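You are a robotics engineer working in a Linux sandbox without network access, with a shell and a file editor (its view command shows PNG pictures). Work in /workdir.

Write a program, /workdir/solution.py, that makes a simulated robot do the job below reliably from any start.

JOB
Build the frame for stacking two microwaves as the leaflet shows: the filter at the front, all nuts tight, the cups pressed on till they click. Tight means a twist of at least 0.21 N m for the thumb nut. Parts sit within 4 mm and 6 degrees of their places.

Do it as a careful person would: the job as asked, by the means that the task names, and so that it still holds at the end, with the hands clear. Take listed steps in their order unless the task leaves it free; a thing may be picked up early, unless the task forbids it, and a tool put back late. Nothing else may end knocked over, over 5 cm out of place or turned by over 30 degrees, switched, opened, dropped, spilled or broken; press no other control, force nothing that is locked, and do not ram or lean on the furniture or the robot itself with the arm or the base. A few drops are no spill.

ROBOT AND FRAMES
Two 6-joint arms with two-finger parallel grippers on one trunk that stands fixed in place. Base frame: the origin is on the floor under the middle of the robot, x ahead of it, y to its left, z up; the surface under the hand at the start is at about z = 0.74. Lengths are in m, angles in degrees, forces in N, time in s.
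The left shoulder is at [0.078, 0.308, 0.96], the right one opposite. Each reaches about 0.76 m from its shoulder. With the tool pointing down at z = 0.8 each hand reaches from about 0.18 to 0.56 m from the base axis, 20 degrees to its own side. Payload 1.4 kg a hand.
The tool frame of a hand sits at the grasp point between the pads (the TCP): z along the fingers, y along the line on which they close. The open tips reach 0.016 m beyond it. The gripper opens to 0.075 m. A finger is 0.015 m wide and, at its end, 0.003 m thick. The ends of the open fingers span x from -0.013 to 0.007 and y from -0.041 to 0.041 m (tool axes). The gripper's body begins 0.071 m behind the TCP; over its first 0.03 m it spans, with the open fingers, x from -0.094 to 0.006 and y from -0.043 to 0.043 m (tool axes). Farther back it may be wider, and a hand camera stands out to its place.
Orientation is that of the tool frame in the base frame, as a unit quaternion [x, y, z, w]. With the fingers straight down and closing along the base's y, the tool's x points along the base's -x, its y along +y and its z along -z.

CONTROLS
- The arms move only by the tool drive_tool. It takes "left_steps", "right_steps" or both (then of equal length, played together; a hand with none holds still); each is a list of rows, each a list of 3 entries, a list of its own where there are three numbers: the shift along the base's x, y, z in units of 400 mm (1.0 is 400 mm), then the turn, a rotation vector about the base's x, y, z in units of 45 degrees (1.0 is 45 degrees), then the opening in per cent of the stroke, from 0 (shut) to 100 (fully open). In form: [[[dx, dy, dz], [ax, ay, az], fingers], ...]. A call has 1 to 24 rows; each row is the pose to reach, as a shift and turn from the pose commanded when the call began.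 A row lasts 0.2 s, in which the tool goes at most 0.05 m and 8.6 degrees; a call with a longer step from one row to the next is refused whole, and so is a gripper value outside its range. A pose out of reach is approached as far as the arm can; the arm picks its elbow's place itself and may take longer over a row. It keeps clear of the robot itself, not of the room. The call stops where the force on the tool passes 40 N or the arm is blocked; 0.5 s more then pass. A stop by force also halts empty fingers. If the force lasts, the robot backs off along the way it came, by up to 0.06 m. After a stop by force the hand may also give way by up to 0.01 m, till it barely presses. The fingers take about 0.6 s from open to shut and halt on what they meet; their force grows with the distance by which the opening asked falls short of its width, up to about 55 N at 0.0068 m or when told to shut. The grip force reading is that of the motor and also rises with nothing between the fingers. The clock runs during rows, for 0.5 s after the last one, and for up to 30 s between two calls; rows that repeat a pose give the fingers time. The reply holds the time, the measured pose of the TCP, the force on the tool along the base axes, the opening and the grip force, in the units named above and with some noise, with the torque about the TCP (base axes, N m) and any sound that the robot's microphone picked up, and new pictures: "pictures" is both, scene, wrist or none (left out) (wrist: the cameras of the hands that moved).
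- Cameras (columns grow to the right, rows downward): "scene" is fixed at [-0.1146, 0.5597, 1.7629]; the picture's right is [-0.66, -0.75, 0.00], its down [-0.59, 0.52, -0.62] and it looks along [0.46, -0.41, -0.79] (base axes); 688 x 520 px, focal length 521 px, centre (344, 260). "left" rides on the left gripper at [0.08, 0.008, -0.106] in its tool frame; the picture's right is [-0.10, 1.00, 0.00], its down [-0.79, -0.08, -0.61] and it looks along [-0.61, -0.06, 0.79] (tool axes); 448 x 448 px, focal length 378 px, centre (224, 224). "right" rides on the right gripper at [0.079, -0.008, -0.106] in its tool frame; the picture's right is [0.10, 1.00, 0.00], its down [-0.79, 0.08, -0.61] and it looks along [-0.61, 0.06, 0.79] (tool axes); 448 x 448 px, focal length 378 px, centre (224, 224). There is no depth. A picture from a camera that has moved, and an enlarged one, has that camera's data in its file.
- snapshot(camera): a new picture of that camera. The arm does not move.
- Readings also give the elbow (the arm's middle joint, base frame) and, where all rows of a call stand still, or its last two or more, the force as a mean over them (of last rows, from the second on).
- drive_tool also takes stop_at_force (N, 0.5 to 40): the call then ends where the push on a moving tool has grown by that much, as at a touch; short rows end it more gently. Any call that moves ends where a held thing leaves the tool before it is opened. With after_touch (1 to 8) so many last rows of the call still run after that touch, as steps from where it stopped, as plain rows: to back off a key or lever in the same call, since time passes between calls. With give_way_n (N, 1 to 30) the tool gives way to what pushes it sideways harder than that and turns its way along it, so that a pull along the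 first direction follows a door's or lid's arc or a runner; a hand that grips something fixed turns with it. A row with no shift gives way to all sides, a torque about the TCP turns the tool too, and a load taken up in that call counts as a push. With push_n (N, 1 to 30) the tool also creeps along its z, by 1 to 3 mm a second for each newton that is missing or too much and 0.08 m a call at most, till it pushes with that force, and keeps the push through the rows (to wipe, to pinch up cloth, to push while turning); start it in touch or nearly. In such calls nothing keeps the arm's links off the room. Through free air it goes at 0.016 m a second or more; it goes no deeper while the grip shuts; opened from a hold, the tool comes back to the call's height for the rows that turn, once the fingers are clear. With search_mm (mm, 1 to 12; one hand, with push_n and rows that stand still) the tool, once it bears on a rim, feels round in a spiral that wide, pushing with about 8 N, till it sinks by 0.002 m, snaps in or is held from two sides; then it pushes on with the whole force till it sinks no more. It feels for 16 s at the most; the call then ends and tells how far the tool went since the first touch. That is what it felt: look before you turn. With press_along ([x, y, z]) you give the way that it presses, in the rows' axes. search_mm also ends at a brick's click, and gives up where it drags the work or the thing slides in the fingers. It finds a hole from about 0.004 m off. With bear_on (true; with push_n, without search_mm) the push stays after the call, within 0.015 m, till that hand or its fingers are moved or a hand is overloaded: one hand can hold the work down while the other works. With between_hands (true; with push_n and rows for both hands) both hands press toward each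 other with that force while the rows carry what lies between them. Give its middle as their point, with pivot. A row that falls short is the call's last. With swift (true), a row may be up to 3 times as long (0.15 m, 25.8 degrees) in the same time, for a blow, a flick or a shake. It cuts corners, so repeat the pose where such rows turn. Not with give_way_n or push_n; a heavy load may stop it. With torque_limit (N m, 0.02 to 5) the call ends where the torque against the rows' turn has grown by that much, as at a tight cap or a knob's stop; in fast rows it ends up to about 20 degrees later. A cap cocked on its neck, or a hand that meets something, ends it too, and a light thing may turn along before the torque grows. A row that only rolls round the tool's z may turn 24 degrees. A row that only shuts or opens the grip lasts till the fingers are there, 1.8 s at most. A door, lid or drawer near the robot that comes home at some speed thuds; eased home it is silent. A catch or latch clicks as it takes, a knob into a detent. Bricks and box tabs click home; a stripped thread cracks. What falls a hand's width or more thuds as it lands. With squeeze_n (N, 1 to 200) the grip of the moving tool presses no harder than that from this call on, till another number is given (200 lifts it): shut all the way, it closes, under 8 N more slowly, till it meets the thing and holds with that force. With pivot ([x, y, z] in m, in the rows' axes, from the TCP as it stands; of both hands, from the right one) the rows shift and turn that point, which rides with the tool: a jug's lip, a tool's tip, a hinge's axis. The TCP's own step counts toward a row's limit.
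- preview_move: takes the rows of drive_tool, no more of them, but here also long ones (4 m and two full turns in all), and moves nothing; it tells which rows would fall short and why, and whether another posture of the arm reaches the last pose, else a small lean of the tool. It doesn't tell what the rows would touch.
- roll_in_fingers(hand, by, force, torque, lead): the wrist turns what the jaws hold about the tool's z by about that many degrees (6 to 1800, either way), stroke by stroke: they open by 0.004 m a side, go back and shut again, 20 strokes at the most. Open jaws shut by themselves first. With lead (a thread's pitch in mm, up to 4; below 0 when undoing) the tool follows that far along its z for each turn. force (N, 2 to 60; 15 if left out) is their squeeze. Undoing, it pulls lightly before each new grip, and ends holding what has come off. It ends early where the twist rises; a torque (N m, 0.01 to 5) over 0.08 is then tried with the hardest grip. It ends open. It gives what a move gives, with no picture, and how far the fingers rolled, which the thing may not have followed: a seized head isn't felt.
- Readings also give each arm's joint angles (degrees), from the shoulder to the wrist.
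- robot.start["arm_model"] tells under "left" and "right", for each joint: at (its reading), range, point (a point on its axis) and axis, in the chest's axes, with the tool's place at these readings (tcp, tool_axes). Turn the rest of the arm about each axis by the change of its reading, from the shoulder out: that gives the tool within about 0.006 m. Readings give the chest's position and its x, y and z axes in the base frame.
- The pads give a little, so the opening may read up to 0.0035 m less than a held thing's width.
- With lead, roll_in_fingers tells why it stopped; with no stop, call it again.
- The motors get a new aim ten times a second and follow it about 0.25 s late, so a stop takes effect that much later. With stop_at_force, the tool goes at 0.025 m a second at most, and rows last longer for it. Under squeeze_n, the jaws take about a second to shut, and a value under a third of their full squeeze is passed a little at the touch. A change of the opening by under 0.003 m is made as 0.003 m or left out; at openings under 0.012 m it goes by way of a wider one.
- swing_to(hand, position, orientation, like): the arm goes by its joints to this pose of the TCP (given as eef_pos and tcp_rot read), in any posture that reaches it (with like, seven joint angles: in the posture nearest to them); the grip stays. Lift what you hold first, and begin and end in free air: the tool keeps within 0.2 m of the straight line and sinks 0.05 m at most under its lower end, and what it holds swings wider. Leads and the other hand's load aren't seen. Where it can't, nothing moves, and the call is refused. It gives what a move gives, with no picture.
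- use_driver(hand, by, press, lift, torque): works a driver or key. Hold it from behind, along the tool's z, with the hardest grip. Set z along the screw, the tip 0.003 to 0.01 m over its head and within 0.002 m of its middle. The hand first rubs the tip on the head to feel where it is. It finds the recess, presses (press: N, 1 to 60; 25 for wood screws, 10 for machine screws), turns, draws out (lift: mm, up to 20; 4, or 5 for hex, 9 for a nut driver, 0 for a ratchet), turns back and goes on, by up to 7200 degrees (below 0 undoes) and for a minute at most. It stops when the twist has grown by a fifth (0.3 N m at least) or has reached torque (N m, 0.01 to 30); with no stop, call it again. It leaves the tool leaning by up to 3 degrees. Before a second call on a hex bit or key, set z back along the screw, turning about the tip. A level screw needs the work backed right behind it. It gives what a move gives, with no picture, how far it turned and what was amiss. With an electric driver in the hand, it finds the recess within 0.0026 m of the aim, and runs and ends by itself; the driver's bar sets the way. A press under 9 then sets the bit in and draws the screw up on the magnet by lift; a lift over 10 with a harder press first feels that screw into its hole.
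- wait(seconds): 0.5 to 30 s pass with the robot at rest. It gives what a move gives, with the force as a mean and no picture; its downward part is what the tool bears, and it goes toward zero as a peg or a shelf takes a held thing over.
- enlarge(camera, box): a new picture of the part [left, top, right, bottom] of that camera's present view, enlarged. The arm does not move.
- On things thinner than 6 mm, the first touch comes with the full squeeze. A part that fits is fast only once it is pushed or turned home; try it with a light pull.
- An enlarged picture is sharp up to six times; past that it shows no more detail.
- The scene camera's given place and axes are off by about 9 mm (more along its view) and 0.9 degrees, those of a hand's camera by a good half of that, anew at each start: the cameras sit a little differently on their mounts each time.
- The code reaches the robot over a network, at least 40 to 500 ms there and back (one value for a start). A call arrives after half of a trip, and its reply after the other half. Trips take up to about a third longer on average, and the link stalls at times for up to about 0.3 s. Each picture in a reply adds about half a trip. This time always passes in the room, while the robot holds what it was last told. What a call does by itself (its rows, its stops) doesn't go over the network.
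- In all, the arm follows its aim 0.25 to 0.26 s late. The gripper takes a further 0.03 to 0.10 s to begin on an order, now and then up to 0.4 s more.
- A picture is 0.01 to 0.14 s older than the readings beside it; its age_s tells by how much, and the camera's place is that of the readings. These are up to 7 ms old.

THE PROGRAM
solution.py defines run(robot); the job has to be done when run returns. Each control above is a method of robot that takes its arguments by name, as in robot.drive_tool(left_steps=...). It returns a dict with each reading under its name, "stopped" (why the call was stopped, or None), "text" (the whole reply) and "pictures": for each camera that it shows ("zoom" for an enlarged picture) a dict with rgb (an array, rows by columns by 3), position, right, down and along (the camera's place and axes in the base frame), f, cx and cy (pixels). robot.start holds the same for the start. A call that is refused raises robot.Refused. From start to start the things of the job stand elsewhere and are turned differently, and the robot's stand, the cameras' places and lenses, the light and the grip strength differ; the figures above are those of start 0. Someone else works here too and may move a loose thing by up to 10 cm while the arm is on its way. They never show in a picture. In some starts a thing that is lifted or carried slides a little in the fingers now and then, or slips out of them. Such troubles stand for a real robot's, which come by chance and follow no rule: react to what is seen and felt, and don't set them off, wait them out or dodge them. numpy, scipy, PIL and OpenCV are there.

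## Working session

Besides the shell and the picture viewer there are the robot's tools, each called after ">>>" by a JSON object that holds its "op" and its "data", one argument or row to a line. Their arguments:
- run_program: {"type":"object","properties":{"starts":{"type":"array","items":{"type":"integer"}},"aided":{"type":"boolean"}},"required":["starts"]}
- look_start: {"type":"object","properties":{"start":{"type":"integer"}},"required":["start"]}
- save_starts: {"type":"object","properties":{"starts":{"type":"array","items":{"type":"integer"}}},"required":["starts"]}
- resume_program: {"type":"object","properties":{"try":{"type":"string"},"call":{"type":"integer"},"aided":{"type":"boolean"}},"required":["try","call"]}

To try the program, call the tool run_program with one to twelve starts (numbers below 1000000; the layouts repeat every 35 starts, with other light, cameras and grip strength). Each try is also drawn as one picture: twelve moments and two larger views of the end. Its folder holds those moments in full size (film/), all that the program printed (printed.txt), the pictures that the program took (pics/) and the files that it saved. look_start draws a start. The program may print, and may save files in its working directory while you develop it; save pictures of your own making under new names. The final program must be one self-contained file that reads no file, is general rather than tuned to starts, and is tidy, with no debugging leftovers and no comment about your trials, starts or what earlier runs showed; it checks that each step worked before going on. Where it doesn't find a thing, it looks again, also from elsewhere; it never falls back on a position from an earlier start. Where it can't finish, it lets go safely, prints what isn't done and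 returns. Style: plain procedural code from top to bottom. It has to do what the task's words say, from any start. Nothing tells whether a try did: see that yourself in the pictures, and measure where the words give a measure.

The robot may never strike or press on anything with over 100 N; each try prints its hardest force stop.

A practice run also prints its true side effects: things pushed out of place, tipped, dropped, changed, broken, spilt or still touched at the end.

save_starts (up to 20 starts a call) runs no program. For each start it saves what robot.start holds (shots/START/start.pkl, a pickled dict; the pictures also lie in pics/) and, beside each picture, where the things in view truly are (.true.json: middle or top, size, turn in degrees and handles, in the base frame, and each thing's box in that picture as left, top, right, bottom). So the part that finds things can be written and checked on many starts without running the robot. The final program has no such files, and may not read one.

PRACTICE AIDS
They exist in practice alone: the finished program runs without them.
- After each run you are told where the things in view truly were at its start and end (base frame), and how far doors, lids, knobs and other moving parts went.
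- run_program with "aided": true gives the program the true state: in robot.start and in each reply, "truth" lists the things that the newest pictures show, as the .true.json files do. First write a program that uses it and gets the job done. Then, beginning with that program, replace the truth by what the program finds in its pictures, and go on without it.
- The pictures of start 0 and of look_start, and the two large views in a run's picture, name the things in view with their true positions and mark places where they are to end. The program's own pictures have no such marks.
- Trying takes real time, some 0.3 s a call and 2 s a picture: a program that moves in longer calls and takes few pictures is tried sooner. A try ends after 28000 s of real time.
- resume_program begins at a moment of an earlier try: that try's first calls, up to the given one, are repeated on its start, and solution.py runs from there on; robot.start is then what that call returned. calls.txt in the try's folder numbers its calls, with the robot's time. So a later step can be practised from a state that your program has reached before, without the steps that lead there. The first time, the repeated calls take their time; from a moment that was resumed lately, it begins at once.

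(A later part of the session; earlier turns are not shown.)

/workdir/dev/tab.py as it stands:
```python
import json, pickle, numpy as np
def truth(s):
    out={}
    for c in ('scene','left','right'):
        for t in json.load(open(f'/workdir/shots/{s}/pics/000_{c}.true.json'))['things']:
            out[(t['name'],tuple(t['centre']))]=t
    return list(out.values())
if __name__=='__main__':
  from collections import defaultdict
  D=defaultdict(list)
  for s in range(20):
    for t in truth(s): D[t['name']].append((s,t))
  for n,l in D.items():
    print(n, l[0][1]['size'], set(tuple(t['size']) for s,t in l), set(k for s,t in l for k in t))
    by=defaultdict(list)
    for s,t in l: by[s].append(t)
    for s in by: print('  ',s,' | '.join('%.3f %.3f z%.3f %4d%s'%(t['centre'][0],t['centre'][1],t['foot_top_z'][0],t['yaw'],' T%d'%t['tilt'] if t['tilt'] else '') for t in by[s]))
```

```bash
cd /workdir && cat src/50_motion.py
```

```text
# ---------------------------------------------------------------- moving the arms

FRICTION = np.array([0.3, 0.6, 0.5, 0.35, 0.35, 0.3])  # by how much each joint trails its command
STIFFNESS = np.array([80, 80, 80, 10, 10, 10]) * DEG
LEVER = np.array([0.5, 0.5, 0.4, 0.28, 0.22, 0.15]) * DEG
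OWN_BODY = bundle(ROBOT_SOLIDS)
PARK = np.array([-35.0, -15, 95, 75, 90, 0])
UP = np.array([0, 0, 1.0])
RETREAT = 0.015
LIFT = shift(z=RETREAT)
SOUNDS = []
MISSED = {}  # kind: where a part was when it fell, or where it was looked for in vain


class Setback(Exception):
    """A step did not work out."""


def lost(name, how):
    """Gives up a part that is not where it should be; the setback to raise."""
    kind = BODY[name]['kind']
    MISSED[kind] = where(name)
    if BODY[name]['parent'] in SIDE:
        ARM[BODY[name]['parent']]['held'] = None
    forget(name)
    return Setback('a %s %s' % (kind, how))


def call(robot, control, **arguments):
    try:
        reply = getattr(robot, control)(**arguments)
    except robot.Refused as refusal:
        raise Setback('%s was refused: %s' % (control, refusal))
    if 'left_eef_pos' in reply:
        take_readings(reply)
    SOUNDS.extend(line for line in reply['text'].splitlines() if line.startswith('heard'))
    dbg_call(control, arguments, reply)  #dbg
    return reply


def send(robot, hand, poses, hold=0, pictures='none', **options):
    """Plays commanded tool poses, with the hand's present grip."""
    arm, poses = ARM[hand], list(poses) + [poses[-1]] * hold
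    for first in range(0, len(poses), 24):
        before, some = arm['command'], poses[first:first + 24]
        options[hand + '_steps'] = [[((pose[:3, 3] - before[:3, 3]) / 0.4).tolist(),
                                     (untwist(pose @ inverse(before))[3:] / (45 * DEG)).tolist(), arm['grip']] for pose in some]
        reply = call(robot, 'drive_tool', pictures=pictures, **options)
        arm['command'] = some[-1]
        if reply['stopped'] or 'out of reach' in reply['text']:
            arm.update(command=arm['read'], synced=False)
            if 'other arm' in reply['text']:
                ARM[OTHER[hand]]['berth'] = min(0.04, ARM[OTHER[hand]]['berth'] + 0.005)
            break
    if arm['held'] and (arm['opening'] < 1.2 * MM or 'left the tool' in (reply['stopped'] or '')):
        raise lost(arm['held'], 'slipped out of the fingers')
    return reply


def snapshot(robot, hand):
    """A picture by a hand's camera, with fresh readings, taken at rest."""
    return make_view(send(robot, hand, [ARM[hand]['command']], pictures='wrist')['pictures'][hand], hand + ' camera')


def synchronise(robot, hand):
    """Makes the commanded pose known again after a stop; the tool must be in free air."""
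    arm = ARM[hand]
    if not arm['synced']:
        arm['synced'] = True
        call(robot, 'swing_to', hand=hand, position=arm['command'][:3, 3].tolist(),
             orientation=Rotation.from_matrix(arm['command'][:3, :3]).as_quat().tolist())


def solve(hand, tool):
    """True joint angles for a tool pose in the room, or None."""
    return arm_joints(hand, inverse(BODY[hand + ' base']['pose']) @ tool)


def as_read(hand, q):
    read = q
    for _ in range(4):
        read = q - joint_errors(hand, read)
    return read


def joint_room(hand, q):
    """Degrees left to the nearest joint limit."""
    if q is None:
        return -99.0
    q = q - ARM[hand]['terms'][:6]
    return min((q - USABLE_LOW).min(), (HIGH - q).min())


def fixtures(hand, ignore=(), floor=0.04):
    """The solids that a hand must keep clear of; the floor stands for all that may lie on the table unseen."""
    solids = [placed(TABLE_SOLID, shift(z=floor)), placed(LEAFLET_SOLID, where('plate'))] + ROBOT_SOLIDS
    for name in things():
        if name not in ignore and BODY[name]['parent'] != hand:
            solids += body_solids(name)
    return solids


def obstacles(hand):
    """The fixtures and the other arm, with the room that it needs to lower what it holds."""
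    other = ARM[OTHER[hand]]
    solids = arm_solids(OTHER[hand], other['berth'])
    if other['held']:
        drop = np.clip(where(other['held'])[2, 3] - TABLE - 0.03, 0, 0.08)
        solids += [placed(planes, shift(z=-drop)) for planes in solids]
    return bundle(fixtures(hand) + solids)


def tool_balls(opening, load=None):
    """Balls that fill the gripper, and the load (kind, pose in the tool frame) if there is one."""
    finger = FINGER_BALLS + (0, opening / 2, 0, 0)
    racks = [(x, s * (opening / 2 + 0.015), -0.066, 0.012) for x in (-0.085, -0.05, -0.012) for s in (1, -1)]
    balls = [finger, finger * (1, -1, 1, 1), racks, TOOL_BALLS]
    if load:
        own = SHAPE[load[0]]['balls']
        balls.append(np.c_[moved(load[1], own[:, :3]), own[:, 3]])
    return np.vstack(balls)


def load_of(hand):
    held = ARM[hand]['held']
    return held and (BODY[held]['kind'], BODY[held]['pose'])


def gap(scene, centres, radii):
    planes, starts = scene
    depths = np.maximum.reduceat(planes[:, :3] @ centres.T + planes[:, 3:], starts, axis=0)
    return (depths.min(axis=0) - radii).min()


def clearance(hand, q, scene, balls):
    """The room round an arm, or what is left of the margin that its controller keeps from the robot's body."""
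    frames = true_frames(hand, q)
    parts = [(frames[6], balls), (frames[2], LINK_BALLS[2]), (frames[3], LINK_BALLS[3])]
    room = gap(scene, np.vstack([moved(frame, own[:, :3]) for frame, own in parts]),
               np.concatenate([own[:, 3] for _, own in parts]))
    if frames[6, 0, 3] > 0.38 or room < 0:
        return room
    read = arm_frames(hand, q - joint_errors(hand, q))[6]
    return min(room, gap(OWN_BODY, moved(read, balls[:, :3]), balls[:, 3]) - ARM[hand]['margin'])


def travel(a, b):
    """Roughly how far some part of the arm goes between two postures, in metres."""
    return np.linalg.norm((b - a) * LEVER)


def plan(hand, goal, margin=0.025):
    """Postures by way of which the arm gets to the goal with room to spare, or None."""
    scene, balls = obstacles(hand), tool_balls(max(ARM[hand]['opening'], ARM[hand]['grip'] * 0.75 * MM), load_of(hand))
    start = true_joints(hand)
    ends = [(q, clearance(hand, q, scene, balls) - MM) for q in (start, goal)]

    def free(a, b):
        for share in RANDOM.permutation(np.linspace(0, 1, int(travel(a, b) / 0.015) + 2)):
            q = a + (b - a) * share
            if clearance(hand, q, scene, balls) < min([margin] + [room + 0.1 * travel(q, end) for end, room in ends]):
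                return False
        return True

    if free(start, goal):
        return [goal]
    for scatter in (6, 12, 20, 35):
        ways = []
        for _ in range(60):
            offset = (RANDOM.normal(size=6) * (0.5, 0.7, 0.7, 1, 0.5, 0.5) - (0, 0.7, 0.3, 0, 0, 0)) * scatter
            shares = RANDOM.uniform(0, 1, 1) if RANDOM.random() < 0.4 else RANDOM.uniform(0, 0.2, 2) * (1, -1) + (0, 1)
            ways.append([start] + [np.clip(start + (goal - start) * share + offset, USABLE_LOW + 5, HIGH - 5)
                                   for share in shares] + [goal])
        for way in sorted(ways, key=lambda way: sum(map(travel, way[:-1], way[1:]))):
            if all(map(free, way[:-1], way[1:])):
                return way[1:]
    return None


def rows_to(hand, before, after, pace):
    """Commanded poses from one commanded posture to another, at a share of the top speed."""
    count = 1
    while True:
        poses = [arm_frames(hand, before + (after - before) * i / count)[6] for i in range(count + 1)]
        worst = max(max(np.linalg.norm(a[:3, 3] - b[:3, 3]) / 0.048, angle_between(a, b) / 8.3)
                    for a, b in zip(poses[:-1], poses[1:])) / pace
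        if worst <= 1:
            return poses[1:]
        count = int(math.ceil(count * worst))


def sag(hand, q):
    """What has to be added to the joints' commands to bear the load."""
    return (weight_torques(hand, q) - weight_torques(hand, q, weight_of(hand))) / STIFFNESS


def bearing(hand, point, force):
    """What has to be added to the joints' commands for a point of the tool to bear on something with a force."""
    frames = true_frames(hand, true_joints(hand))
    return np.r_[force, np.cross(moved(frames[6], point), force)] @ joint_twists(hand, frames) / STIFFNESS


def commands(hand, postures, pace, extras=None):
    """Commanded poses that lead the arm through true postures, ahead of it by what its joints trail and by some extras."""
    arm = ARM[hand]
    postures = [as_read(hand, q) for q in [solve(hand, where(hand))] + postures]
    before, poses = arm_joints(hand, arm['command']), []
    ahead, turned = before - postures[0] - sag(hand, postures[0]), postures[0]
    for q, extra in zip(postures[1:], extras or [0.0] * len(postures)):
        moving = np.abs(q - turned) * LEVER > 0.15 * MM
        ahead = np.where(moving, np.sign(q - turned) * FRICTION, ahead)
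        turned = np.where(moving, q, turned)
        after = np.clip(q + ahead + sag(hand, q) + extra, LOW, HIGH)
        poses += rows_to(hand, before, after, pace)
        before = after
    return poses


def go(robot, hand, q):
    """Goes to a posture through free air; False if there is no way."""
    way, load = plan(hand, q), load_of(hand)
    if not way:
        return False
    synchronise(robot, hand)
    reply = send(robot, hand, commands(hand, way, 0.4 if load and load[0] not in COLOUR else 1.0), 1)
    if reply['stopped']:
        raise Setback('the %s arm was stopped on its way' % hand)
    return 'other arm' not in reply['text']


def park(robot, hand):
    if travel(true_joints(hand), PARK) > 0.05:
        go(robot, hand, PARK)


def line(start, goal, step):
    """Poses along the straight way to a goal."""
    count = int(max(np.linalg.norm(goal[:3, 3] - start[:3, 3]), angle_between(start, goal) * 0.004) / step) + 1
    return [between(start, goal, (i + 1) / count) for i in range(count)]


def postures_for(hand, tools):
    postures = [solve(hand, tool) for tool in tools]
    if min(joint_room(hand, q) for q in postures) < -2:
        raise Setback('a pose is out of reach')
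    return postures


def glide(robot, hand, goal, step=0.02, hold=1):
    """Takes the tool along a straight line; the other hand makes way if need be."""
    for _ in range(2):
        reply = send(robot, hand, commands(hand, postures_for(hand, line(where(hand), goal, step)), 1.0), hold)
        if 'other arm' not in reply['text'] or ARM[OTHER[hand]]['held']:
            return
        park(robot, OTHER[hand])


def miss(hand, goal, points):
    """How far some points of the tool are from where the goal has them."""
    return moved(where(hand), points) - moved(goal, points)


def backed(command, back, distance):
    """A command moved by a distance along a retreat, which is given as a motion of the room."""
    return between(command, back @ command, distance / RETREAT)


def sink(robot, hand, depth, back=LIFT):
    """Lowers the command slowly, or moves it against another retreat."""
    steps = np.linspace(0, depth, min(5, int(abs(depth) / MM) + 1) + int(abs(depth) / 0.008) + 1)[1:]
    send(robot, hand, [backed(ARM[hand]['command'], back, -step) for step in steps], 1)


def come_in(robot, hand, command, back=LIFT):
    """Goes to a command by way of a short retreat, so that the joints' friction always acts alike."""
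    way = [backed(command, back, away * MM) for away in (15, 15, 11, 7, 4, 2, 0)]
    send(robot, hand, line(ARM[hand]['command'], way[0], 0.01) + way[1:], 1)


def hover(robot, hand, goal, points, near, tries=4, back=LIFT, askew=1.5):
    """Brings some points of the tool to their goals, correcting the command by what the readings show."""
    centre = moved(goal, np.mean(points, axis=0))
    for attempt in range(tries):
        off = miss(hand, goal, points)
        dbg_hover(hand, goal, off)  #dbg
        if max(np.linalg.norm(off * (1, 1, 0.3), axis=1).max() / near, angle_between(where(hand), goal) / askew) < 1 + attempt / 5:
            return
        error = untwist(shift(*-centre) @ where(hand) @ inverse(goal) @ shift(*centre))
        gain = 0.9 if np.abs(off).max() > 5 * MM else np.array([0.65, 0.65, 0.45, 0.5, 0.5, 0.5])
        come_in(robot, hand, about(centre, *np.split(-gain * error, 2)) @ ARM[hand]['command'], back)


def press(robot, hand, point, force, pace=0.3):
    """Sets the joints' commands off their readings so that a point of the tool bears on something with a force."""
    arm = ARM[hand]
    before = arm_joints(hand, arm['command'])
    after = np.clip(arm_joints(hand, arm['read']) + bearing(hand, point, force) + sag(hand, arm['q']), LOW, HIGH)
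    return send(robot, hand, rows_to(hand, before, after, min(pace, travel(before, after) * 8 + 0.01)), 1)


def relax(robot, hand):
    """Takes the push out of an arm that touches something."""
    press(robot, hand, (0, 0, 0), np.zeros(3))


def want_opening(hand, opening):
    """Sets the opening that the next rows ask for."""
    ARM[hand]['grip'] = float(np.clip(opening / 0.075 * 100, 0, 100))


def set_grip(robot, hand, opening, hold=0, **options):
    want_opening(hand, opening)
    return send(robot, hand, [ARM[hand]['command']], hold, **options)


def viewing_pose(hand, target, distance, attitude):
    """The tool pose with this attitude that shows the target above the fingers in the picture."""
    ray = np.array([0, -0.2, 1]) / math.hypot(0.2, 1)
    offset = moved(attitude @ BODY[hand + ' camera']['pose'], ray * distance)
    return shift(*(np.array(target) - offset)) @ attitude


def look(robot, hand, target, distance, yaw, tilt, side=0.0, name=None):
    """A picture of a point, from the reachable place most like the one asked for that shows it, and a panel from aside."""
    scene, balls = obstacles(hand), tool_balls(ARM[hand]['opening'], load_of(hand))
    screens = ROBOT_SOLIDS + arm_solids(OTHER[hand]) + [
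        planes for other in things() if other not in (name, ARM[hand]['held']) for planes in body_solids(other)]
    changes = block(range(-120, 121, 15), range(-48, 49, 8), (0, -0.15, 0.15, 0.3, 0.6, 1.0))
    for more_yaw, more_tilt, farther in changes[np.argsort(np.sum((changes / (30, 12, 0.15)) ** 2, axis=1))]:
        tool = viewing_pose(hand, target, distance * (1 + farther), pointing(yaw + more_yaw, tilt + more_tilt, side))
        eye, q = (tool @ BODY[hand + ' camera']['pose'])[:3, 3], solve(hand, tool)
        if name and BODY[name]['kind'] in PANELS and abs((eye - target) @ where(name)[:3, 1]) < 0.42 * np.linalg.norm(eye - target):
            continue
        if joint_room(hand, q) < 4 or clearance(hand, q, scene, balls) < 0.025:
            continue
        if not hidden(eye, np.array([target], float), screens, 0.025)[0] and go(robot, hand, q):
            return snapshot(robot, hand)
    return None
```

```bash
cd /workdir && python3 - <<'E'
import sys; sys.path.insert(0,'/workdir/dev')
from tab import truth
import numpy as np
for s in range(20):
    t=truth(s)
    d={}
    for e in t:
        d.setdefault(e['name'],e)
    p,f,l=d.get('stacking plate'),d.get('air filter'),d.get('long vent panel')
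    print(s,[ (e and (np.round(e['centre'][:2],3).tolist(), e.get('yaw'))) for e in (p,f,l)])
E
sed -n 1,189p src/20_shapes.py
```

```text
0 [([0.495, 0.01], -89.0), ([0.263, 0.022], -94.0), ([0.706, -0.015], -93.0)]
1 [([0.438, 0.003], -86.0), ([0.215, 0.063], -95.0), ([0.662, -0.039], -92.0)]
2 [([0.449, -0.008], -90.0), ([0.212, -0.106], -91.0), ([0.666, 0.004], -80.0)]
3 [([0.45, 0.118], -91.0), ([0.217, 0.097], -94.0), ([0.67, 0.14], -89.0)]
4 [([0.425, -0.01], -89.0), ([0.223, -0.045], -92.0), ([0.67, -0.067], -85.0)]
5 [([0.45, 0.091], -89.0), ([0.223, 0.111], -95.0), ([0.68, 0.054], -83.0)]
6 [([0.412, 0.018], -90.0), ([0.182, 0.015], -88.0), ([0.625, 0.003], -92.0)]
7 [([0.394, 0.052], -87.0), ([0.185, 0.109], -89.0), ([0.639, 0.078], -93.0)]
8 [([0.477, 0.05], -89.0), ([0.272, -0.027], -87.0), ([0.713, 0.064], -89.0)]
9 [([0.45, 0.002], -93.0), ([0.228, -0.063], -82.0), ([0.668, -0.047], -84.0)]
10 [([0.45, 0.002], -88.0), ([0.212, -0.039], -89.0), ([0.674, -0.001], -89.0)]
11 [([0.435, -0.005], -91.0), ([0.23, 0.014], -92.0), ([0.636, -0.024], -90.0)]
12 [([0.49, 0.092], -88.0), ([0.267, 0.011], -92.0), ([0.717, 0.067], -92.0)]
13 [([0.441, 0.005], -88.0), ([0.23, 0.049], -85.0), ([0.655, 0.022], -89.0)]
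14 [([0.43, 0.112], -92.0), ([0.205, 0.096], -89.0), ([0.638, 0.145], -94.0)]
15 [([0.429, -0.091], -92.0), ([0.208, -0.093], -92.0), ([0.668, -0.094], -97.0)]
16 [([0.374, -0.004], -91.0), ([0.175, -0.062], -93.0), ([0.613, -0.015], -84.0)]
17 [([0.434, 0.096], -92.0), ([0.206, 0.058], -91.0), ([0.665, 0.08], -89.0)]
18 [([0.399, -0.037], -89.0), None, ([0.624, -0.007], -92.0)]
19 [([0.449, -0.041], -88.0), ([0.216, -0.039], -92.0), ([0.678, -0.009], -90.0)]
# ---------------------------------------------------------------- shapes, in millimetres

def block(x, y, z):
    return np.array([(a, b, c) for a in x for b in y for c in z], float)


def ring(x, y, z, radius, count=48):
    angles = np.linspace(0, 2 * math.pi, count + 1)
    return np.c_[x + radius * np.cos(angles), y + radius * np.sin(angles), np.full(count + 1, z)]


def drum(x, y, z, radius):
    return np.vstack([ring(x, y, end, radius, 12)[:-1] for end in z])


def outline(corners):
    return [np.array([a, b], float) for a, b in zip(corners, list(corners[1:]) + [corners[0]])]


def rectangle(x, y, z):
    return outline([(x[0], y[0], z), (x[1], y[0], z), (x[1], y[1], z), (x[0], y[1], z)])


def uprights(corners, z):
    return [np.array([(x, y, z[0]), (x, y, z[1])], float) for x, y in corners]


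def block_edges(x, y, z):
    return rectangle(x, y, z[0]) + rectangle(x, y, z[1]) + uprights([(a, b) for a in x for b in y], z)


def hull_planes(points):
    """Rows (normal, offset) that are negative inside the points' hull, in metres."""
    return np.unique(np.round(ConvexHull(np.asarray(points) * MM).equations, 6), axis=0)


def filling(corners, step):
    """Balls (x, y, z, radius) that roughly fill the box round some corners, in metres."""
    low, high = corners.min(axis=0), corners.max(axis=0)
    radius = min((high - low).min() / 2, step / 2)
    axes = [np.linspace(a + radius, b - radius, int(math.ceil((b - a - 2 * radius) / step)) + 1)
            for a, b in zip(low, high)]
    return np.array([(*centre, radius) for centre in block(*axes)]) * MM


def shape(solids, edges=(), rounds=(), mass=0.0):
    """Convex solids for hiding and touching, sampled edges, and upright cylinders for their outlines."""
    points, tangents, groups = [np.zeros((0, 3))], [np.zeros((0, 3))], []
    for group, line in enumerate(edges):
        for a, b in zip(line[:-1], line[1:]):
            length = np.linalg.norm(b - a)
            count = int(math.ceil(length / (0.7 if length < 60 else 1.5)))
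            points.append(a + (b - a) * (np.arange(count)[:, None] + 0.5) / count)
            tangents.append(np.tile((b - a) / length, (count, 1)))
            groups += [group] * count
    corners = np.vstack(solids)
    return dict(points=np.vstack(points) * MM, tangents=np.vstack(tangents), groups=np.array(groups, int),
                rounds=np.array(rounds, float) * MM, solids=[hull_planes(solid) for solid in solids],
                corners=corners * MM, size=np.ptp(corners, axis=0).max() * MM, mass=mass,
                balls=np.vstack([filling(solid, 12) for solid in solids]))


STUDS = [(x, y) for x in (-130, 130) for y in (-230, 230)]


def plate_shape():
    solids = [block((-160, 160), (-260, 260), (0, 3))]
    edges = rectangle((-159.7, 159.7), (-259.7, 259.7), 2.7) + rectangle((-110, -70), (-70, 70), 3.4)
    for x, y in STUDS:
        boss = (x - 9.5, x + 9.5), (y - 9.5, y + 9.5), (3, 11)
        solids += [block(*boss), drum(x, y, (3, 83), 4)]
        edges += [ring(x, y, 82.8, 3.45, 16)]
    return shape(solids, edges, [(x, y, 14, 81, 3.9) for x, y in STUDS])


def pillar_shape():
    edges = []
    for quarter in range(4):
        face = []
        for z in (-25, 25):
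            face += [np.array(pair, float) for pair in (
                [(20, -20, z), (20, -3.3, z)], [(20, 3.3, z), (20, 20, z)], [(10.55, -10.55, z), (10.55, 10.55, z)])]
        face += uprights([(20, 20)], (-25, 25)) + uprights([(20, -2.25), (20, 2.25)], (-21, 21))
        edges += [moved(turn(2, 90 * quarter), line) for line in face]
    return shape([block((-20, 20), (-20, 20), (-25, 25))], edges, mass=0.05)


def panel_shape(length, mass, slots=()):
    sides = (-length / 2, length / 2), (-1.5, 1.5), (-24, 24)
    edges = block_edges(*sides)
    for x in slots:
        for y in sides[1]:
            edges += outline([(x - 4, y, -14.75), (x + 4, y, -14.75), (x + 4, y, 14.75), (x - 4, y, 14.75)])
    return shape([block(*sides)], edges, mass=mass)


def rail_shape():
    sides = (-205, 232.5), (-22.5, 22.5), (-5, 5)
    edges = block_edges(*sides) + rectangle((213.25, 220.25), (-10.75, 10.75), 5)
    edges += [ring(x, 0, 5, 4.95, 24) for x in (-130, 130)] + [ring(x, 0, 12, 4.0, 24) for x in (-180, 180)]
    return shape([block(*sides)] + [drum(x, 0, (5, 12), 4.5) for x in (-180, 180)], edges, mass=0.45)


def nut_shape():
    edges = [ring(0, 0, 7.25, 14), ring(0, 0, 7.25, 4.35), ring(0, 0, -2.75, 14.2), ring(0, 0, -7.25, 8),
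             ring(0, 0, -7.25, 4.35)]
    return shape([drum(0, 0, (-2.75, 7.25), 14.3), drum(0, 0, (-7.25, -2.75), 8)], edges,
                 [(0, 0, -2.5, 7, 14.4)], mass=0.02)


def cup_shape():
    edges = [ring(0, 0, -9, 20), ring(0, 0, 9, 20), ring(0, 0, 9, 17.45)]
    return shape([drum(0, 0, (-9, 9), 20)], edges, [(0, 0, -9, 9, 20)], mass=0.02)


def stop_shape():
    body, tongue = ((-7, 7), (-18, 18), (-15.5, 24.5)), ((-2.75, 2.75), (-9.5, 9.5), (-24.5, -15.5))
    rounded = (-6.6, 6.6), (-17.6, 17.6), (-15.1, 24.1)
    return shape([block(*rounded), block(*tongue)], block_edges(*rounded) + block_edges(*tongue), mass=0.02)


PANELS = ('short vent', 'long vent', 'filter')
SHAPE = {
    'plate': plate_shape(), 'pillar': pillar_shape(), 'rail': rail_shape(), 'filter': panel_shape(430, 0.07),
    'short vent': panel_shape(230, 0.15, range(-80, 81, 20)), 'long vent': panel_shape(430, 0.28, range(-180, 181, 20)),
    'nut': nut_shape(), 'cup': cup_shape(), 'stop': stop_shape(),
}

# A finger's cross-sections in the tool frame: z, x from, x to, thickness.
FINGER = np.array([(16, -7, 5, 3), (0, -20, 5, 6), (-22, -40, 4, 11), (-38, -60, 3, 19), (-57, -97, 2, 27)], float)
FINGER_SOLIDS = {s: [hull_planes(np.vstack([block((a, b), (0, s * thick), (z,)) for z, a, b, thick in FINGER[i:i + 2]]))
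                     for i in range(len(FINGER) - 1)] for s in (1, -1)}
TOOL_BLOCKS = [block((-97, 2), (-46, 46), (-85, -57)), block((-75, -13), (-31, 31), (-200, -85)),
               block((-142, -75), (-31, 31), (-215, -140)), block((70, 101), (-20, 20), (-135, -106)),
               block((-15, 75), (-16, 16), (-160, -128))]
LINK_BLOCKS = {1: block((-40, 40), (-45, 45), (-35, 300)), 2: block((-35, 280), (-42, 42), (-30, 98)),
               3: block((-35, 35), (-35, 35), (-100, 30))}
ROBOT_BLOCKS = [block((-400, 158), (-425, 425), (798, 848)), block((-60, 60), (-80, 80), (848, 1400))] + [
    block((10, 115), (y - 50, y + 50), (848, 1000)) for y in (-300, 300)]


def finger_balls():
    balls = []
    for z in (14.5, 10, 5, 0, -6, -13, -21, -30, -40, -50):
        a, b, thick = (np.interp(-z, -FINGER[:, 0], FINGER[:, i]) for i in (1, 2, 3))
        for x in np.linspace(a + thick / 2, b - thick / 2, int((b - a) / max(thick, 5)) + 1):
            balls.append((x, thick / 2, z, thick / 2))
    return np.array(balls) * MM


FINGER_BALLS = finger_balls()
TOOL_BALLS = np.vstack([filling(corners, 26) for corners in TOOL_BLOCKS]) + (0, 0, 0, 0.004)
LINK_BALLS = {link: filling(corners, 80) for link, corners in LINK_BLOCKS.items()}
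TOOL_SOLIDS = [hull_planes(corners) for corners in TOOL_BLOCKS]
LINK_SOLIDS = {link: hull_planes(corners) for link, corners in LINK_BLOCKS.items()}
ROBOT_SOLIDS = [hull_planes(corners) for corners in ROBOT_BLOCKS]
TABLE_SOLID = hull_planes(block((100, 1200), (-1000, 1000), (600, 740)))
LEAFLET_SOLID = hull_planes(np.vstack([block((290, 500), (-330, 330), (0,)), block((400, 500), (-330, 330), (320,))]))


def placed(planes, pose, grow=0.0):
    planes = planes @ inverse(pose)
    planes[:, 3] -= grow
    return planes


def arm_solids(hand, grow=0.0):
    frames = true_frames(hand, true_joints(hand))
    solids = [placed(planes, frames[link], grow) for link, planes in LINK_SOLIDS.items()]
    solids += [placed(planes, frames[6], grow) for planes in TOOL_SOLIDS]
    for s, pieces in FINGER_SOLIDS.items():
        solids += [placed(planes, frames[6] @ shift(y=s * ARM[hand]['opening'] / 2), grow) for planes in pieces]
    return solids


def body_solids(name, grow=0.0):
    pose = where(name)
    return [placed(planes, pose, grow) for planes in SHAPE[BODY[name]['kind']]['solids']]


def things():
    return [name for name, body in BODY.items() if body['kind']]


def bundle(solids):
    """All planes in one array, with the row at which each solid begins."""
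    return np.vstack(solids), np.cumsum([0] + [len(planes) for planes in solids[:-1]])
```

```bash
cd /workdir && grep -h "grasp filter\|draw out" runs/047_start42/log.txt runs/04[0-6]_start{41,42,51,53,6,7,16,18}/log.txt 2>/dev/null | sed 's/  */ /g; s/array//g' | cut -c1-170; cat dev/harness.py; sed -n 1,165p src/10_geometry.py | grep -n "LOW\|HIGH" 
```

```text
[203 420s] draw out 0.11 0.035 0.35 [-0.3866 0.0276 0. ]
[252 523s] draw out 0.0 0.035 1 [ 0.0018 -0.0019 0. ]
[292 600s] draw out 0.0 0.035 1 [-0.0017 0.0027 0. ]
[461 842s] grasp filter 1 22 6.7 ('left', 'steep 18', 3, 'lean 18', ([ 0., 0., 27.]), ([ 52., 24., 123., 45., 75., -38.]))
[463 850s] grasp filter 1 22 6.4 ('left', 'steep 18', 3, 'lean 18', ([ 0., 0., 27.]), ([ 52., 24., 123., 45., 75., -38.]))
[469 863s] draw out 0.0 0.055 1 [0.2886 0.0028 0. ]
[323 708s] grasp filter 1 22 18.8 ('right', 'steep 54', 3, 'lean 36', ([-103., 0., 140.]), ([ 16., 20., 143., 37., 38., -71.]))
[326 723s] grasp filter 1 22 20.1 ('right', 'steep 61', 3, 'lean 39', ([-86., 0., 155.]), ([ 10., 27., 142., 40., 33., -77.]))
[185 408s] draw out 1 [-0.161 0.0086 0. ]
[237 517s] draw out 1 [0.0664 0.0124 0. ]
[278 602s] draw out 1 [-0.0253 -0.0444 0. ]
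[313 674s] grasp filter 1 22 11.5 ('right', 'steep 20', 3, 'lean 21', ([-157., 0., 48.]), ([ 46., 14., 136., 39., 71., -46.]))
[316 689s] grasp filter 1 22 23.0 ('right', 'steep 58', 3, 'lean 39', ([-103., 0., 140.]), ([ 15., 29., 139., 41., 37., -74.]))
[318 696s] grasp filter 1 22 inf None
[318 696s] grasp filter 1 22 inf None
[323 715s] grasp filter 1 22 inf None
[325 724s] grasp filter 1 22 18.8 ('right', 'steep 50', 3, 'lean 42', ([-157., 0., 48.]), ([ 37., 44., 112., 65., 56., -65.]))
[328 741s] grasp filter 1 22 13.3 ('right', 'steep 29', 3, 'lean 21', ([-157., 0., 48.]), ([ 44., 23., 128., 46., 65., -50.]))
[330 747s] grasp filter 1 22 22.7 ('right', 'steep 62', 3, 'lean 36', ([-86., 0., 155.]), ([ 13., 27., 143., 35., 31., -73.]))
[332 753s] grasp filter 1 22 21.0 ('right', 'steep 62', 3, 'lean 36', ([-86., 0., 155.]), ([ 13., 26., 144., 35., 31., -74.]))
[337 765s] draw out 1 [0.5983 0.0147 0. ]
[377 857s] grasp filter 1 22 0.3 ('left', 'steep 1', 3, 'lean 0', ([ 0., 0., 18.]), ([ 57., 35., 103., 42., 89., -32.]))
[379 861s] grasp filter 1 22 0.2 ('left', 'steep 2', 3, 'lean 0', ([ 0., 0., 18.]), ([ 56., 36., 103., 40., 87., -33.]))
[384 871s] draw out 0 [0.0272 0.0319 0. ]
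# ---- development harness
import os, pickle, time, json, copy, traceback
np.set_printoptions(precision=4, suppress=True, linewidth=220)
DBG = dict(n=0, t=0.0, view=None, views=0, calls=[], t0=time.time(), truth={})
def log(*a):
    with open('log.txt', 'a') as f: print('[%d %.0fs]' % (DBG['n'], DBG['t']), *a, file=f)
def fmt(six): return '(%s | %s)' % (' '.join('%.2f' % v for v in six[:3] / MM), ' '.join('%.2f' % v for v in six[3:] / DEG))
def state():
    n = max(b['columns'].stop for b in BODY.values())
    return copy.deepcopy(dict(BODY=BODY, ARM=ARM, cov=FILTER['cov'][:n, :n][np.triu_indices(n)], used=n, free=FILTER['free'], JOB=globals().get('JOB')))
def restore(s):
    s = copy.deepcopy(s); n = s['used']
    for t, k in ((BODY, 'BODY'), (ARM, 'ARM')): t.clear(); t.update(s[k])
    C = np.zeros((SIZE, SIZE)); C[np.triu_indices(n)] = s['cov']; C = C + C.T - np.diag(np.diag(C))
    for a in ARM.values(): a.setdefault('berth', 0.02)
    FILTER.clear(); FILTER.update(cov=C, free=s['free'])
    if s.get('JOB') is not None and 'JOB' in globals(): JOB.clear(); JOB.update(s['JOB'])
def dbg_call(control, arguments, reply):
    DBG['n'] += 1; DBG['t'] = reply.get('t', DBG['t'])
    tr = reply.get('truth')
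    if tr: DBG['truth'] = tr
    if 'left_eef_pos' in reply:
        rec = dict(n=DBG['n'], t=DBG['t'], control=control, args=arguments, text=reply['text'] if reply['stopped'] or control != 'wait' else '',
                   arms={h: dict(q=a['q'], read=a['read'], command=a['command'], force=a['force'], torque=reply[h + '_wrist_torque'], opening=a['opening'], squeeze=a['squeeze'], held=a['held']) for h, a in ARM.items()})
        with open('calls.pkl', 'ab') as f: pickle.dump(rec, f)
    odd = [l for l in reply['text'].split('\n') if not re_reading(l)]
    if reply.get('stopped') or (odd and control not in ('snapshot', 'enlarge', 'preview_move')): log('  REPLY', control, reply.get('stopped'), odd)
def re_reading(l): return not l.strip() or l.split(':')[0].strip() in ('t', 'chest position', 'chest axes', 'truth') or l.startswith(('left_', 'right_')) or 'joints allow a turn' in l or l.startswith('stops so far')
def dbg_view(view):
    if 'id' not in view:
        view['id'] = '%04d' % DBG['n']; os.makedirs('v', exist_ok=True)
        pickle.dump(dict(state=state(), truth=DBG['truth'], camera=view['camera'], f=view['f'], centre=view['centre'], png=cv2.imencode('.png', view['rgb'])[1]), open('v/%s.pkl' % view['id'], 'wb'))
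def dbg_sight(view, name, fit, found):
    dbg_view(view)
    if not fit: return
    d = untwist(inverse(inverse(where(view['camera'])) @ where(name)) @ fit['pose'])
    log('  see', view['id'], view['camera'][:5], name, 'OK ' if found else 'BAD', 'sup %.2f n %d sur %.1f' % (fit['support'], fit['count'], fit['surprise']), fmt(d), fit.get('note', ''))
    with open('v/%s.fit' % view['id'], 'ab') as f: pickle.dump(dict(name=name, kind=BODY[name]['kind'], found=found, **fit), f)
def checkpoint(robot, tag):
    call(robot, 'wait', seconds=0.5); os.makedirs('ck', exist_ok=True)
    pickle.dump(dict(state=state(), n=DBG['n'], t=DBG['t']), open('ck/%04d_t%d_%s.pkl' % (DBG['n'], round(DBG['t'] * 10), tag.replace(' ', '_')), 'wb')); log('CHECKPOINT', tag, 'real %.0f' % (time.time() - DBG['t0']))
def resumed(robot):
    if robot.start.get('t', 0) < 0.2: return False
    DBG['resumed'] = True
    import glob
    for f in sorted(glob.glob('/workdir/runs/*/ck/*.pkl'), reverse=True):
        if '_t%d_' % round(robot.start['t'] * 10) not in f and ('_t' in os.path.basename(f)[4:6] or not f.startswith('/workdir/runs/038')): continue
        c = pickle.load(open(f, 'rb'))
        if abs(c['t'] - robot.start['t']) > 0.3 or any(np.abs(a['read'][:3, 3] - robot.start[h + '_eef_pos']).max() > 0.003 for h, a in c['state']['ARM'].items()): continue
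        restore(c['state']); DBG['n'] = c['n']; DBG['t'] = c['t']; take_readings(robot.start)
        log('RESUMED', f, c['t'], robot.start['t']); return True
    raise RuntimeError('no checkpoint')
def truths(name, src=None):
    tr = DBG['truth'] if src is None else src
    tr = tr['things'] if isinstance(tr, dict) else tr
    return [t for t in tr if t['name'] == name]
def dbg_log(*a): log(*a)
def dbg_hover(hand, goal, off): log('   hover', (off / MM).round(1).tolist(), '%.2f' % angle_between(where(hand), goal))
def dbg_parts():
    log('PARTS', [len(loose(k)) for k in COLOUR], '; '.join('%s %s T%.0f' % (n, (where(n)[:3, 3] / MM).round().astype(int).tolist(), math.degrees(math.acos(min(1, where(n)[2, 2])))) for n in sorted(things())))
DBG['setbacks'] = 0; DBG['max_setbacks'] = 99
def dbg_setback():
    DBG['setbacks'] += 1
    if DBG['setbacks'] > DBG['max_setbacks']: raise RuntimeError('too many setbacks')
JOB = {}
DBG['max_setbacks'] = 10
_start_filter = start_filter
def start_filter(start):
    if start.get('t', 0) < 0.2: _start_filter(start)
_get_bearings = get_bearings
def get_bearings(robot):
    if not DBG.get('resumed'): _get_bearings(robot); dbg_parts()
102:LOW = np.array([-148.0, -88, 19, -88, 2, -118])
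103:HIGH = np.array([173.0, 118, 175, 88, 178, 118])
104:USABLE_LOW = LOW + (0, 0, 16, 0, 0, 0)  # the elbow does not really straighten as far as it reads
```

```bash
cd /workdir && cat src/10_geometry.py src/30_filter.py
```

```text
"""Builds the stacking frame for two microwaves with two soft arms.

One Kalman filter holds the errors of both arms and cameras and the pose of
every part. Edge models of the parts, fitted to the pictures, feed it.
Lengths are in metres, joint angles in degrees, poses are 4 x 4 matrices.
"""
import contextlib
import math

import cv2
import numpy as np
from scipy.ndimage import gaussian_filter1d
from scipy.spatial import ConvexHull
from scipy.spatial.transform import Rotation

MM = 0.001
DEG = math.pi / 180
TABLE = 0.74
SIDE = {'left': 1, 'right': -1}
OTHER = {'left': 'right', 'right': 'left'}
RANDOM = np.random.default_rng(1)


# ---------------------------------------------------------------- poses

def shift(x=0.0, y=0.0, z=0.0):
    pose = np.eye(4)
    pose[:3, 3] = x, y, z
    return pose


def turn(axis, degrees):
    i, j = (axis + 1) % 3, (axis + 2) % 3
    pose = np.eye(4)
    pose[i, i] = pose[j, j] = math.cos(degrees * DEG)
    pose[j, i] = math.sin(degrees * DEG)
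    pose[i, j] = -pose[j, i]
    return pose


def twist(six):
    """The pose that a shift and a rotation vector stand for."""
    pose = shift(*six[:3])
    pose[:3, :3] = cv2.Rodrigues(np.array(six[3:], float))[0]
    return pose


def untwist(pose):
    return np.r_[pose[:3, 3], Rotation.from_matrix(pose[:3, :3]).as_rotvec()]


def inverse(pose):
    back = np.eye(4)
    back[:3, :3] = pose[:3, :3].T
    back[:3, 3] = -pose[:3, :3].T @ pose[:3, 3]
    return back


def about(point, step, rotation):
    """The motion that turns by a rotation vector about a point, and shifts that point by a step."""
    return shift(*point) @ twist(np.r_[step, rotation]) @ shift(*-np.array(point))


def adjoint(pose):
    """Carries a small twist from a pose's own axes into its parent's."""
    out = np.zeros((6, 6))
    out[:3, :3] = out[3:, 3:] = pose[:3, :3]
    out[:3, 3:] = np.cross(pose[:3, 3], pose[:3, :3].T).T
    return out


def moved(pose, points):
    return np.asarray(points, float) @ pose[:3, :3].T + pose[:3, 3]


def between(a, b, share):
    step = untwist(inverse(a) @ b)
    return a @ twist(step * share)


def angle_between(a, b):
    cosine = (np.sum(a[:3, :3] * b[:3, :3]) - 1) / 2
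    return math.acos(min(1.0, max(-1.0, cosine))) / DEG


def spread(x, y, z, about_x, about_y, about_z):
    """A covariance from deviations in millimetres and degrees."""
    return np.diag(np.array([x * MM, y * MM, z * MM,
                             about_x * DEG, about_y * DEG, about_z * DEG]) ** 2)


DOWN = turn(1, 180)


def pointing(yaw=0.0, tilt=0.0, side=0.0):
    """The tool turned by yaw, its fingers tilted forward and sideways from straight down."""
    return turn(2, yaw) @ turn(0, side) @ turn(1, -tilt) @ DOWN


# ---------------------------------------------------------------- arm kinematics

LOW = np.array([-148.0, -88, 19, -88, 2, -118])
HIGH = np.array([173.0, 118, 175, 88, 178, 118])
USABLE_LOW = LOW + (0, 0, 16, 0, 0, 0)  # the elbow does not really straighten as far as it reads
JOINT_AXIS = (2, 1, 1, 1, 0, 2)
FLANGE = shift(-0.044, 0, -0.1663) @ DOWN


def arm_frames(hand, q):
    """The frame behind each of the six joints, then the tool's."""
    s = SIDE[hand]
    frames = [shift(0.06, 0.3 * s, 0.96) @ turn(2, -s * q[0])]
    frames.append(frames[-1] @ shift(0.02) @ turn(1, q[1]))
    frames.append(frames[-1] @ shift(z=0.264) @ turn(1, q[2] - 90))
    frames.append(frames[-1] @ shift(0.245, 0, 0.06) @ turn(1, q[3] - 90))
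    frames.append(frames[-1] @ shift(z=-0.074) @ turn(0, s * (q[4] - 90)))
    frames.append(frames[-1] @ turn(2, s * q[5]))
    frames.append(frames[-1] @ FLANGE)
    return np.array(frames)


def joint_twists(hand, frames):
    """One column for each joint: the twist about the origin for a radian of it."""
    s = SIDE[hand]
    axes = frames[range(6), :3, JOINT_AXIS] * np.array([-s, 1, 1, 1, s, s])[:, None]
    return np.c_[np.cross(frames[:6, :3, 3], axes), axes].T


def arm_joints(hand, tool):
    """The joint angles for a tool pose, or None out of reach."""
    s = SIDE[hand]
    wrist = tool[:3, 3] - 0.044 * tool[:3, 0] - 0.1663 * tool[:3, 2] - [0.06, 0.3 * s, 0.96]
    swing = math.atan2(wrist[1], wrist[0]) / DEG
    local = turn(2, -swing) @ tool
    pitch = math.atan2(local[0, 2], -local[2, 2])
    side = math.asin(min(1.0, max(-1.0, local[1, 2]))) / DEG
    out = math.hypot(wrist[0], wrist[1]) - 0.02 - 0.074 * math.sin(pitch)
    up = wrist[2] + 0.074 * math.cos(pitch)
    upper, fore = 0.264, math.hypot(0.245, 0.06)
    cosine = (out ** 2 + up ** 2 - upper ** 2 - fore ** 2) / (2 * upper * fore)
    if abs(cosine) > 1:
        return None
    bend = math.acos(cosine)
    shoulder = math.atan2(out, up) - math.atan2(fore * math.sin(bend), upper + fore * cosine)
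    elbow = bend + math.atan2(0.06, 0.245)
    rest = turn(0, -side) @ turn(1, pitch / DEG) @ local @ DOWN
    return np.array([-s * swing, shoulder / DEG, elbow / DEG, 180 - (pitch + shoulder + elbow) / DEG,
                     90 + s * side, s * math.atan2(rest[1, 0], rest[0, 0]) / DEG])


def weight_torques(hand, q, load=None):
    """What the arm's weight, and a load (mass, place in the tool frame), do to each joint."""
    frames = arm_frames(hand, q)
    at = frames[:, :3, 3]
    masses = [(1, 1.3, (at[1] + at[2]) / 2), (2, 0.9, (at[2] + at[3]) / 2),
              (3, 0.45, (at[3] + at[4]) / 2), (4, 0.35, at[4]),
              (5, 0.8, moved(frames[6], (-0.044, 0, -0.1)))]
    if load:
        masses.append((5, load[0], moved(frames[6], load[1])))
    wrenches = np.zeros((6, 6))
    for last, mass, place in masses:
        wrenches[:last + 1] += 9.81 * mass * np.array([0, 0, -1, -place[1], place[0], 0])
    return np.sum(wrenches * joint_twists(hand, frames).T, axis=1)


# ---------------------------------------------------------------- the filter

SIZE = 248
BODY = {}    # name: kind, parent, pose in the parent's frame, columns in the filter
ARM = {}     # hand: readings, command, error terms, what it holds
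FILTER = {}  # covariance, free columns
ARM_TERMS = np.r_[[0.0] * 6, 0.045, 0.1, 0.3, 0.9, 0.16, -0.1, 0.56, [0.0] * 6]
ARM_TERMS_SPREAD = np.r_[[2.5] * 6, 0.03, 0.06, 0.25, 0.4, 0.08, 0.08, 0.15, [0.04] * 6]
POSTURE = ('q', 'rounding', 'swung')
WANDER = np.array([0.03, 0.03, 0.04, 0.05, 0.05, 0.07])


def put_body(name, kind, parent, pose, cov):
    """Enters a body, or enters it anew, knowing nothing of it but this."""
    columns = BODY[name]['columns'] if name in BODY else FILTER['free'].pop()
    BODY[name] = dict(kind=kind, parent=parent, pose=pose, columns=columns)
    FILTER['cov'][columns] = FILTER['cov'][:, columns] = 0
    FILTER['cov'][columns, columns] = cov


def forget(name):
    FILTER['free'].append(BODY.pop(name)['columns'])


def wander_columns(hand):
    return slice(ARM[hand]['columns'].stop - 6, ARM[hand]['columns'].stop)


def loosen(name, cov):
    """Adds to the doubt about a body's pose, or about a hand's joint angles."""
    columns = wander_columns(name) if name in SIDE else BODY[name]['columns']
    FILTER['cov'][columns, columns] += cov


def weight_of(hand):
    held = ARM[hand]['held']
    return held and (SHAPE[BODY[held]['kind']]['mass'], BODY[held]['pose'][:3, 3])


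def error_terms(hand, q):
    """How zero offsets, flex, backlash, the shortfall of a stretched arm and wander add to the joint readings."""
    torques, each = weight_torques(hand, q, weight_of(hand)), np.eye(6)
    backlash = np.c_[each[3] * math.tanh(torques[3] / 0.3), each[0] * ARM[hand]['swung']]
    shortfall = np.array([0, -0.488, 1, -0.512, 0, 0]) / math.tan(np.clip(q[2] - 13.8, 17, 90) * DEG) ** 2
    return np.c_[each, np.diag(torques)[:, 1:5], backlash, shortfall, each]


def joint_errors(hand, q):
    return error_terms(hand, q) @ ARM[hand]['terms']


def true_joints(hand):
    return ARM[hand]['q'] + joint_errors(hand, ARM[hand]['q'])


def true_frames(hand, q):
    return BODY[hand + ' base']['pose'] @ arm_frames(hand, q)


def locate(name):
    """A body's or hand's pose in the room, and its twist's derivative by the filter's state."""
    if name is None:
        return np.eye(4), np.zeros((6, SIZE))
    if name in SIDE:
        arm = ARM[name]
        terms = error_terms(name, arm['q'])
        frames = true_frames(name, arm['q'] + terms @ arm['terms'])
        slope = locate(name + ' base')[1]
        slope[:, arm['columns']] = joint_twists(name, frames) @ terms * DEG
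        return frames[6] @ arm['rounding'], slope
    pose, slope = locate(BODY[name]['parent'])
    pose = pose @ BODY[name]['pose']
    slope[:, BODY[name]['columns']] = adjoint(pose)
    return pose, slope


def where(name):
    if name is None or name in SIDE:
        return locate(name)[0]
    return where(BODY[name]['parent']) @ BODY[name]['pose']


def relative(name, frame):
    """A body's pose in another's frame, with the derivative of its twist in its own axes."""
    pose, slope = locate(name)
    base, base_slope = locate(frame)
    return inverse(base) @ pose, adjoint(inverse(pose)) @ (slope - base_slope)


def doubt(name, frame):
    slope = relative(name, frame)[1]
    return slope @ FILTER['cov'] @ slope.T


def correct(change):
    for body in BODY.values():
        body['pose'] = body['pose'] @ twist(change[body['columns']])
    for arm in ARM.values():
        arm['terms'] = arm['terms'] + change[arm['columns']]


def fuse(name, frame, measured, information, pull=0.0):
    """Takes in a measured pose of one body in another's frame."""
    pose, slope = relative(name, frame)
    cross = FILTER['cov'] @ slope.T
    gain = cross @ np.linalg.inv(np.eye(6) + 1.002 * information @ slope @ cross)
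    cov = FILTER['cov'] - gain @ information @ cross.T
    FILTER['cov'] = (cov + cov.T) / 2
    correct(gain @ (pull + information @ untwist(inverse(pose) @ measured)))


def adjust(prior, sightings):
    """Solves for the state from a prior (covariance, poses, arm terms) and all plate sightings at once."""
    cov, poses, terms = prior
    now = {hand: {key: arm[key] for key in POSTURE} for hand, arm in ARM.items()}
    for _ in range(3):
        normal, gradient, back = np.zeros((SIZE, SIZE)), np.zeros(SIZE), np.zeros(SIZE)
        for name, pose in poses.items():
            back[BODY[name]['columns']] = untwist(inverse(BODY[name]['pose']) @ pose)
        for hand, arm in ARM.items():
            back[arm['columns']] = terms[hand] - arm['terms']
        for hand, posture, fit in sightings:
            ARM[hand].update(posture)
            pose, slope = relative('plate', hand + ' camera')
            wander = slope[:, ARM[hand]['columns']][:, -6:] * WANDER
            slope[:, ARM[hand]['columns']][:, -6:] = 0
            blur = np.linalg.inv(np.eye(6) + fit['information'] @ wander @ wander.T)
            normal += slope.T @ blur @ fit['information'] @ slope
            gradient += slope.T @ blur @ (fit['pull'] + fit['information'] @ untwist(inverse(pose) @ fit['pose']))
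        blend = np.linalg.inv(np.eye(SIZE) + cov @ normal)
        correct(blend @ (cov @ gradient + back))
    FILTER['cov'] = (blend @ cov + cov @ blend.T) / 2
    for hand, posture in now.items():
        ARM[hand].update(posture)


def assume(name, frame, pose, cov):
    """Takes in that a body has about this pose in another's frame."""
    fuse(name, frame, pose, np.linalg.inv(cov))


def attach(name, parent):
    """Lets a body ride with another from now on."""
    pose, slope = relative(name, parent)
    step = np.eye(SIZE)
    step[BODY[name]['columns']] = slope
    FILTER['cov'] = step @ FILTER['cov'] @ step.T
    BODY[name].update(parent=parent, pose=pose)


def tool_reading(reply, hand):
    pose = shift(*reply[hand + '_eef_pos'])
    pose[:3, :3] = Rotation.from_quat(reply[hand + '_tcp_rot']).as_matrix()
    return pose


def take_readings(reply):
    """Notes where the arms are; their wander is forgotten as the joints move on."""
    for hand, arm in ARM.items():
        q = np.array(reply[hand + '_joint angles'], float)[[0, 1, 3, 4, 5, 6]]
        read = tool_reading(reply, hand)
        travel = q - arm.get('q', q)
        keep = np.exp(-np.linalg.norm(travel) / 40 - 0.05 * (np.abs(travel).max() > 0.15))
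        wander = wander_columns(hand)
        FILTER['cov'][wander] *= keep
        FILTER['cov'][:, wander] *= keep
        FILTER['cov'][wander, wander] += np.diag(WANDER ** 2 * (1 - keep ** 2))
        arm['terms'][-6:] *= keep
        arm.update(q=q, read=read, rounding=inverse(arm_frames(hand, q)[6]) @ read,
                   swung=float(np.clip(arm['swung'] + travel[0] / 0.14, -1, 1)),
                   opening=reply[hand + '_opening'], squeeze=reply[hand + '_gripper_force'],
                   force=np.array(reply[hand + '_contact_force'], float), twist=reply[hand + '_wrist_torque'][2])


def camera_pose(picture):
    pose = shift(*picture['position'])
    axes = np.array([picture['right'], picture['down'], picture['along']], float).T
    pose[:3, :3] = Rotation.from_matrix(axes).as_matrix()
    return pose


def reset_filter(start):
    """Enters what is known before any picture has been studied: the usual errors of the arms and the cameras' mounts."""
    BODY.clear()
    count = len(ARM_TERMS)
    FILTER.update(cov=np.zeros((SIZE, SIZE)), free=[slice(i - 6, i) for i in range(SIZE, 2 * count, -6)])
    for hand, columns in zip(SIDE, (slice(0, count), slice(count, 2 * count))):
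        FILTER['cov'][columns, columns] = np.diag(ARM_TERMS_SPREAD ** 2)
        ARM[hand].update(columns=columns, terms=ARM_TERMS.copy())
        foot = shift(0.06, 0.3 * SIDE[hand], 0.96)
        to_foot = adjoint(foot)
        put_body(hand + ' base', None, None, foot @ turn(1, -0.9) @ inverse(foot),
                 to_foot @ spread(3, 3, 5, 0.5, 0.4, 0.3) @ to_foot.T)
        mount = inverse(tool_reading(start, hand)) @ camera_pose(start['pictures'][hand])
        put_body(hand + ' camera', None, hand, mount, spread(3, 3, 7, 0.6, 0.6, 0.6))
    put_body('plate', 'plate', None, shift(0.43, 0, TABLE), spread(80, 80, 0.01, 0.001, 0.001, 10))


def start_filter(start):
    for hand in SIDE:
        ARM[hand] = dict(command=tool_reading(start, hand), synced=False, grip=100.0, held=None, swung=0.0,
                         margin=0.008, berth=0.02)
    reset_filter(start)
    take_readings(start)
```

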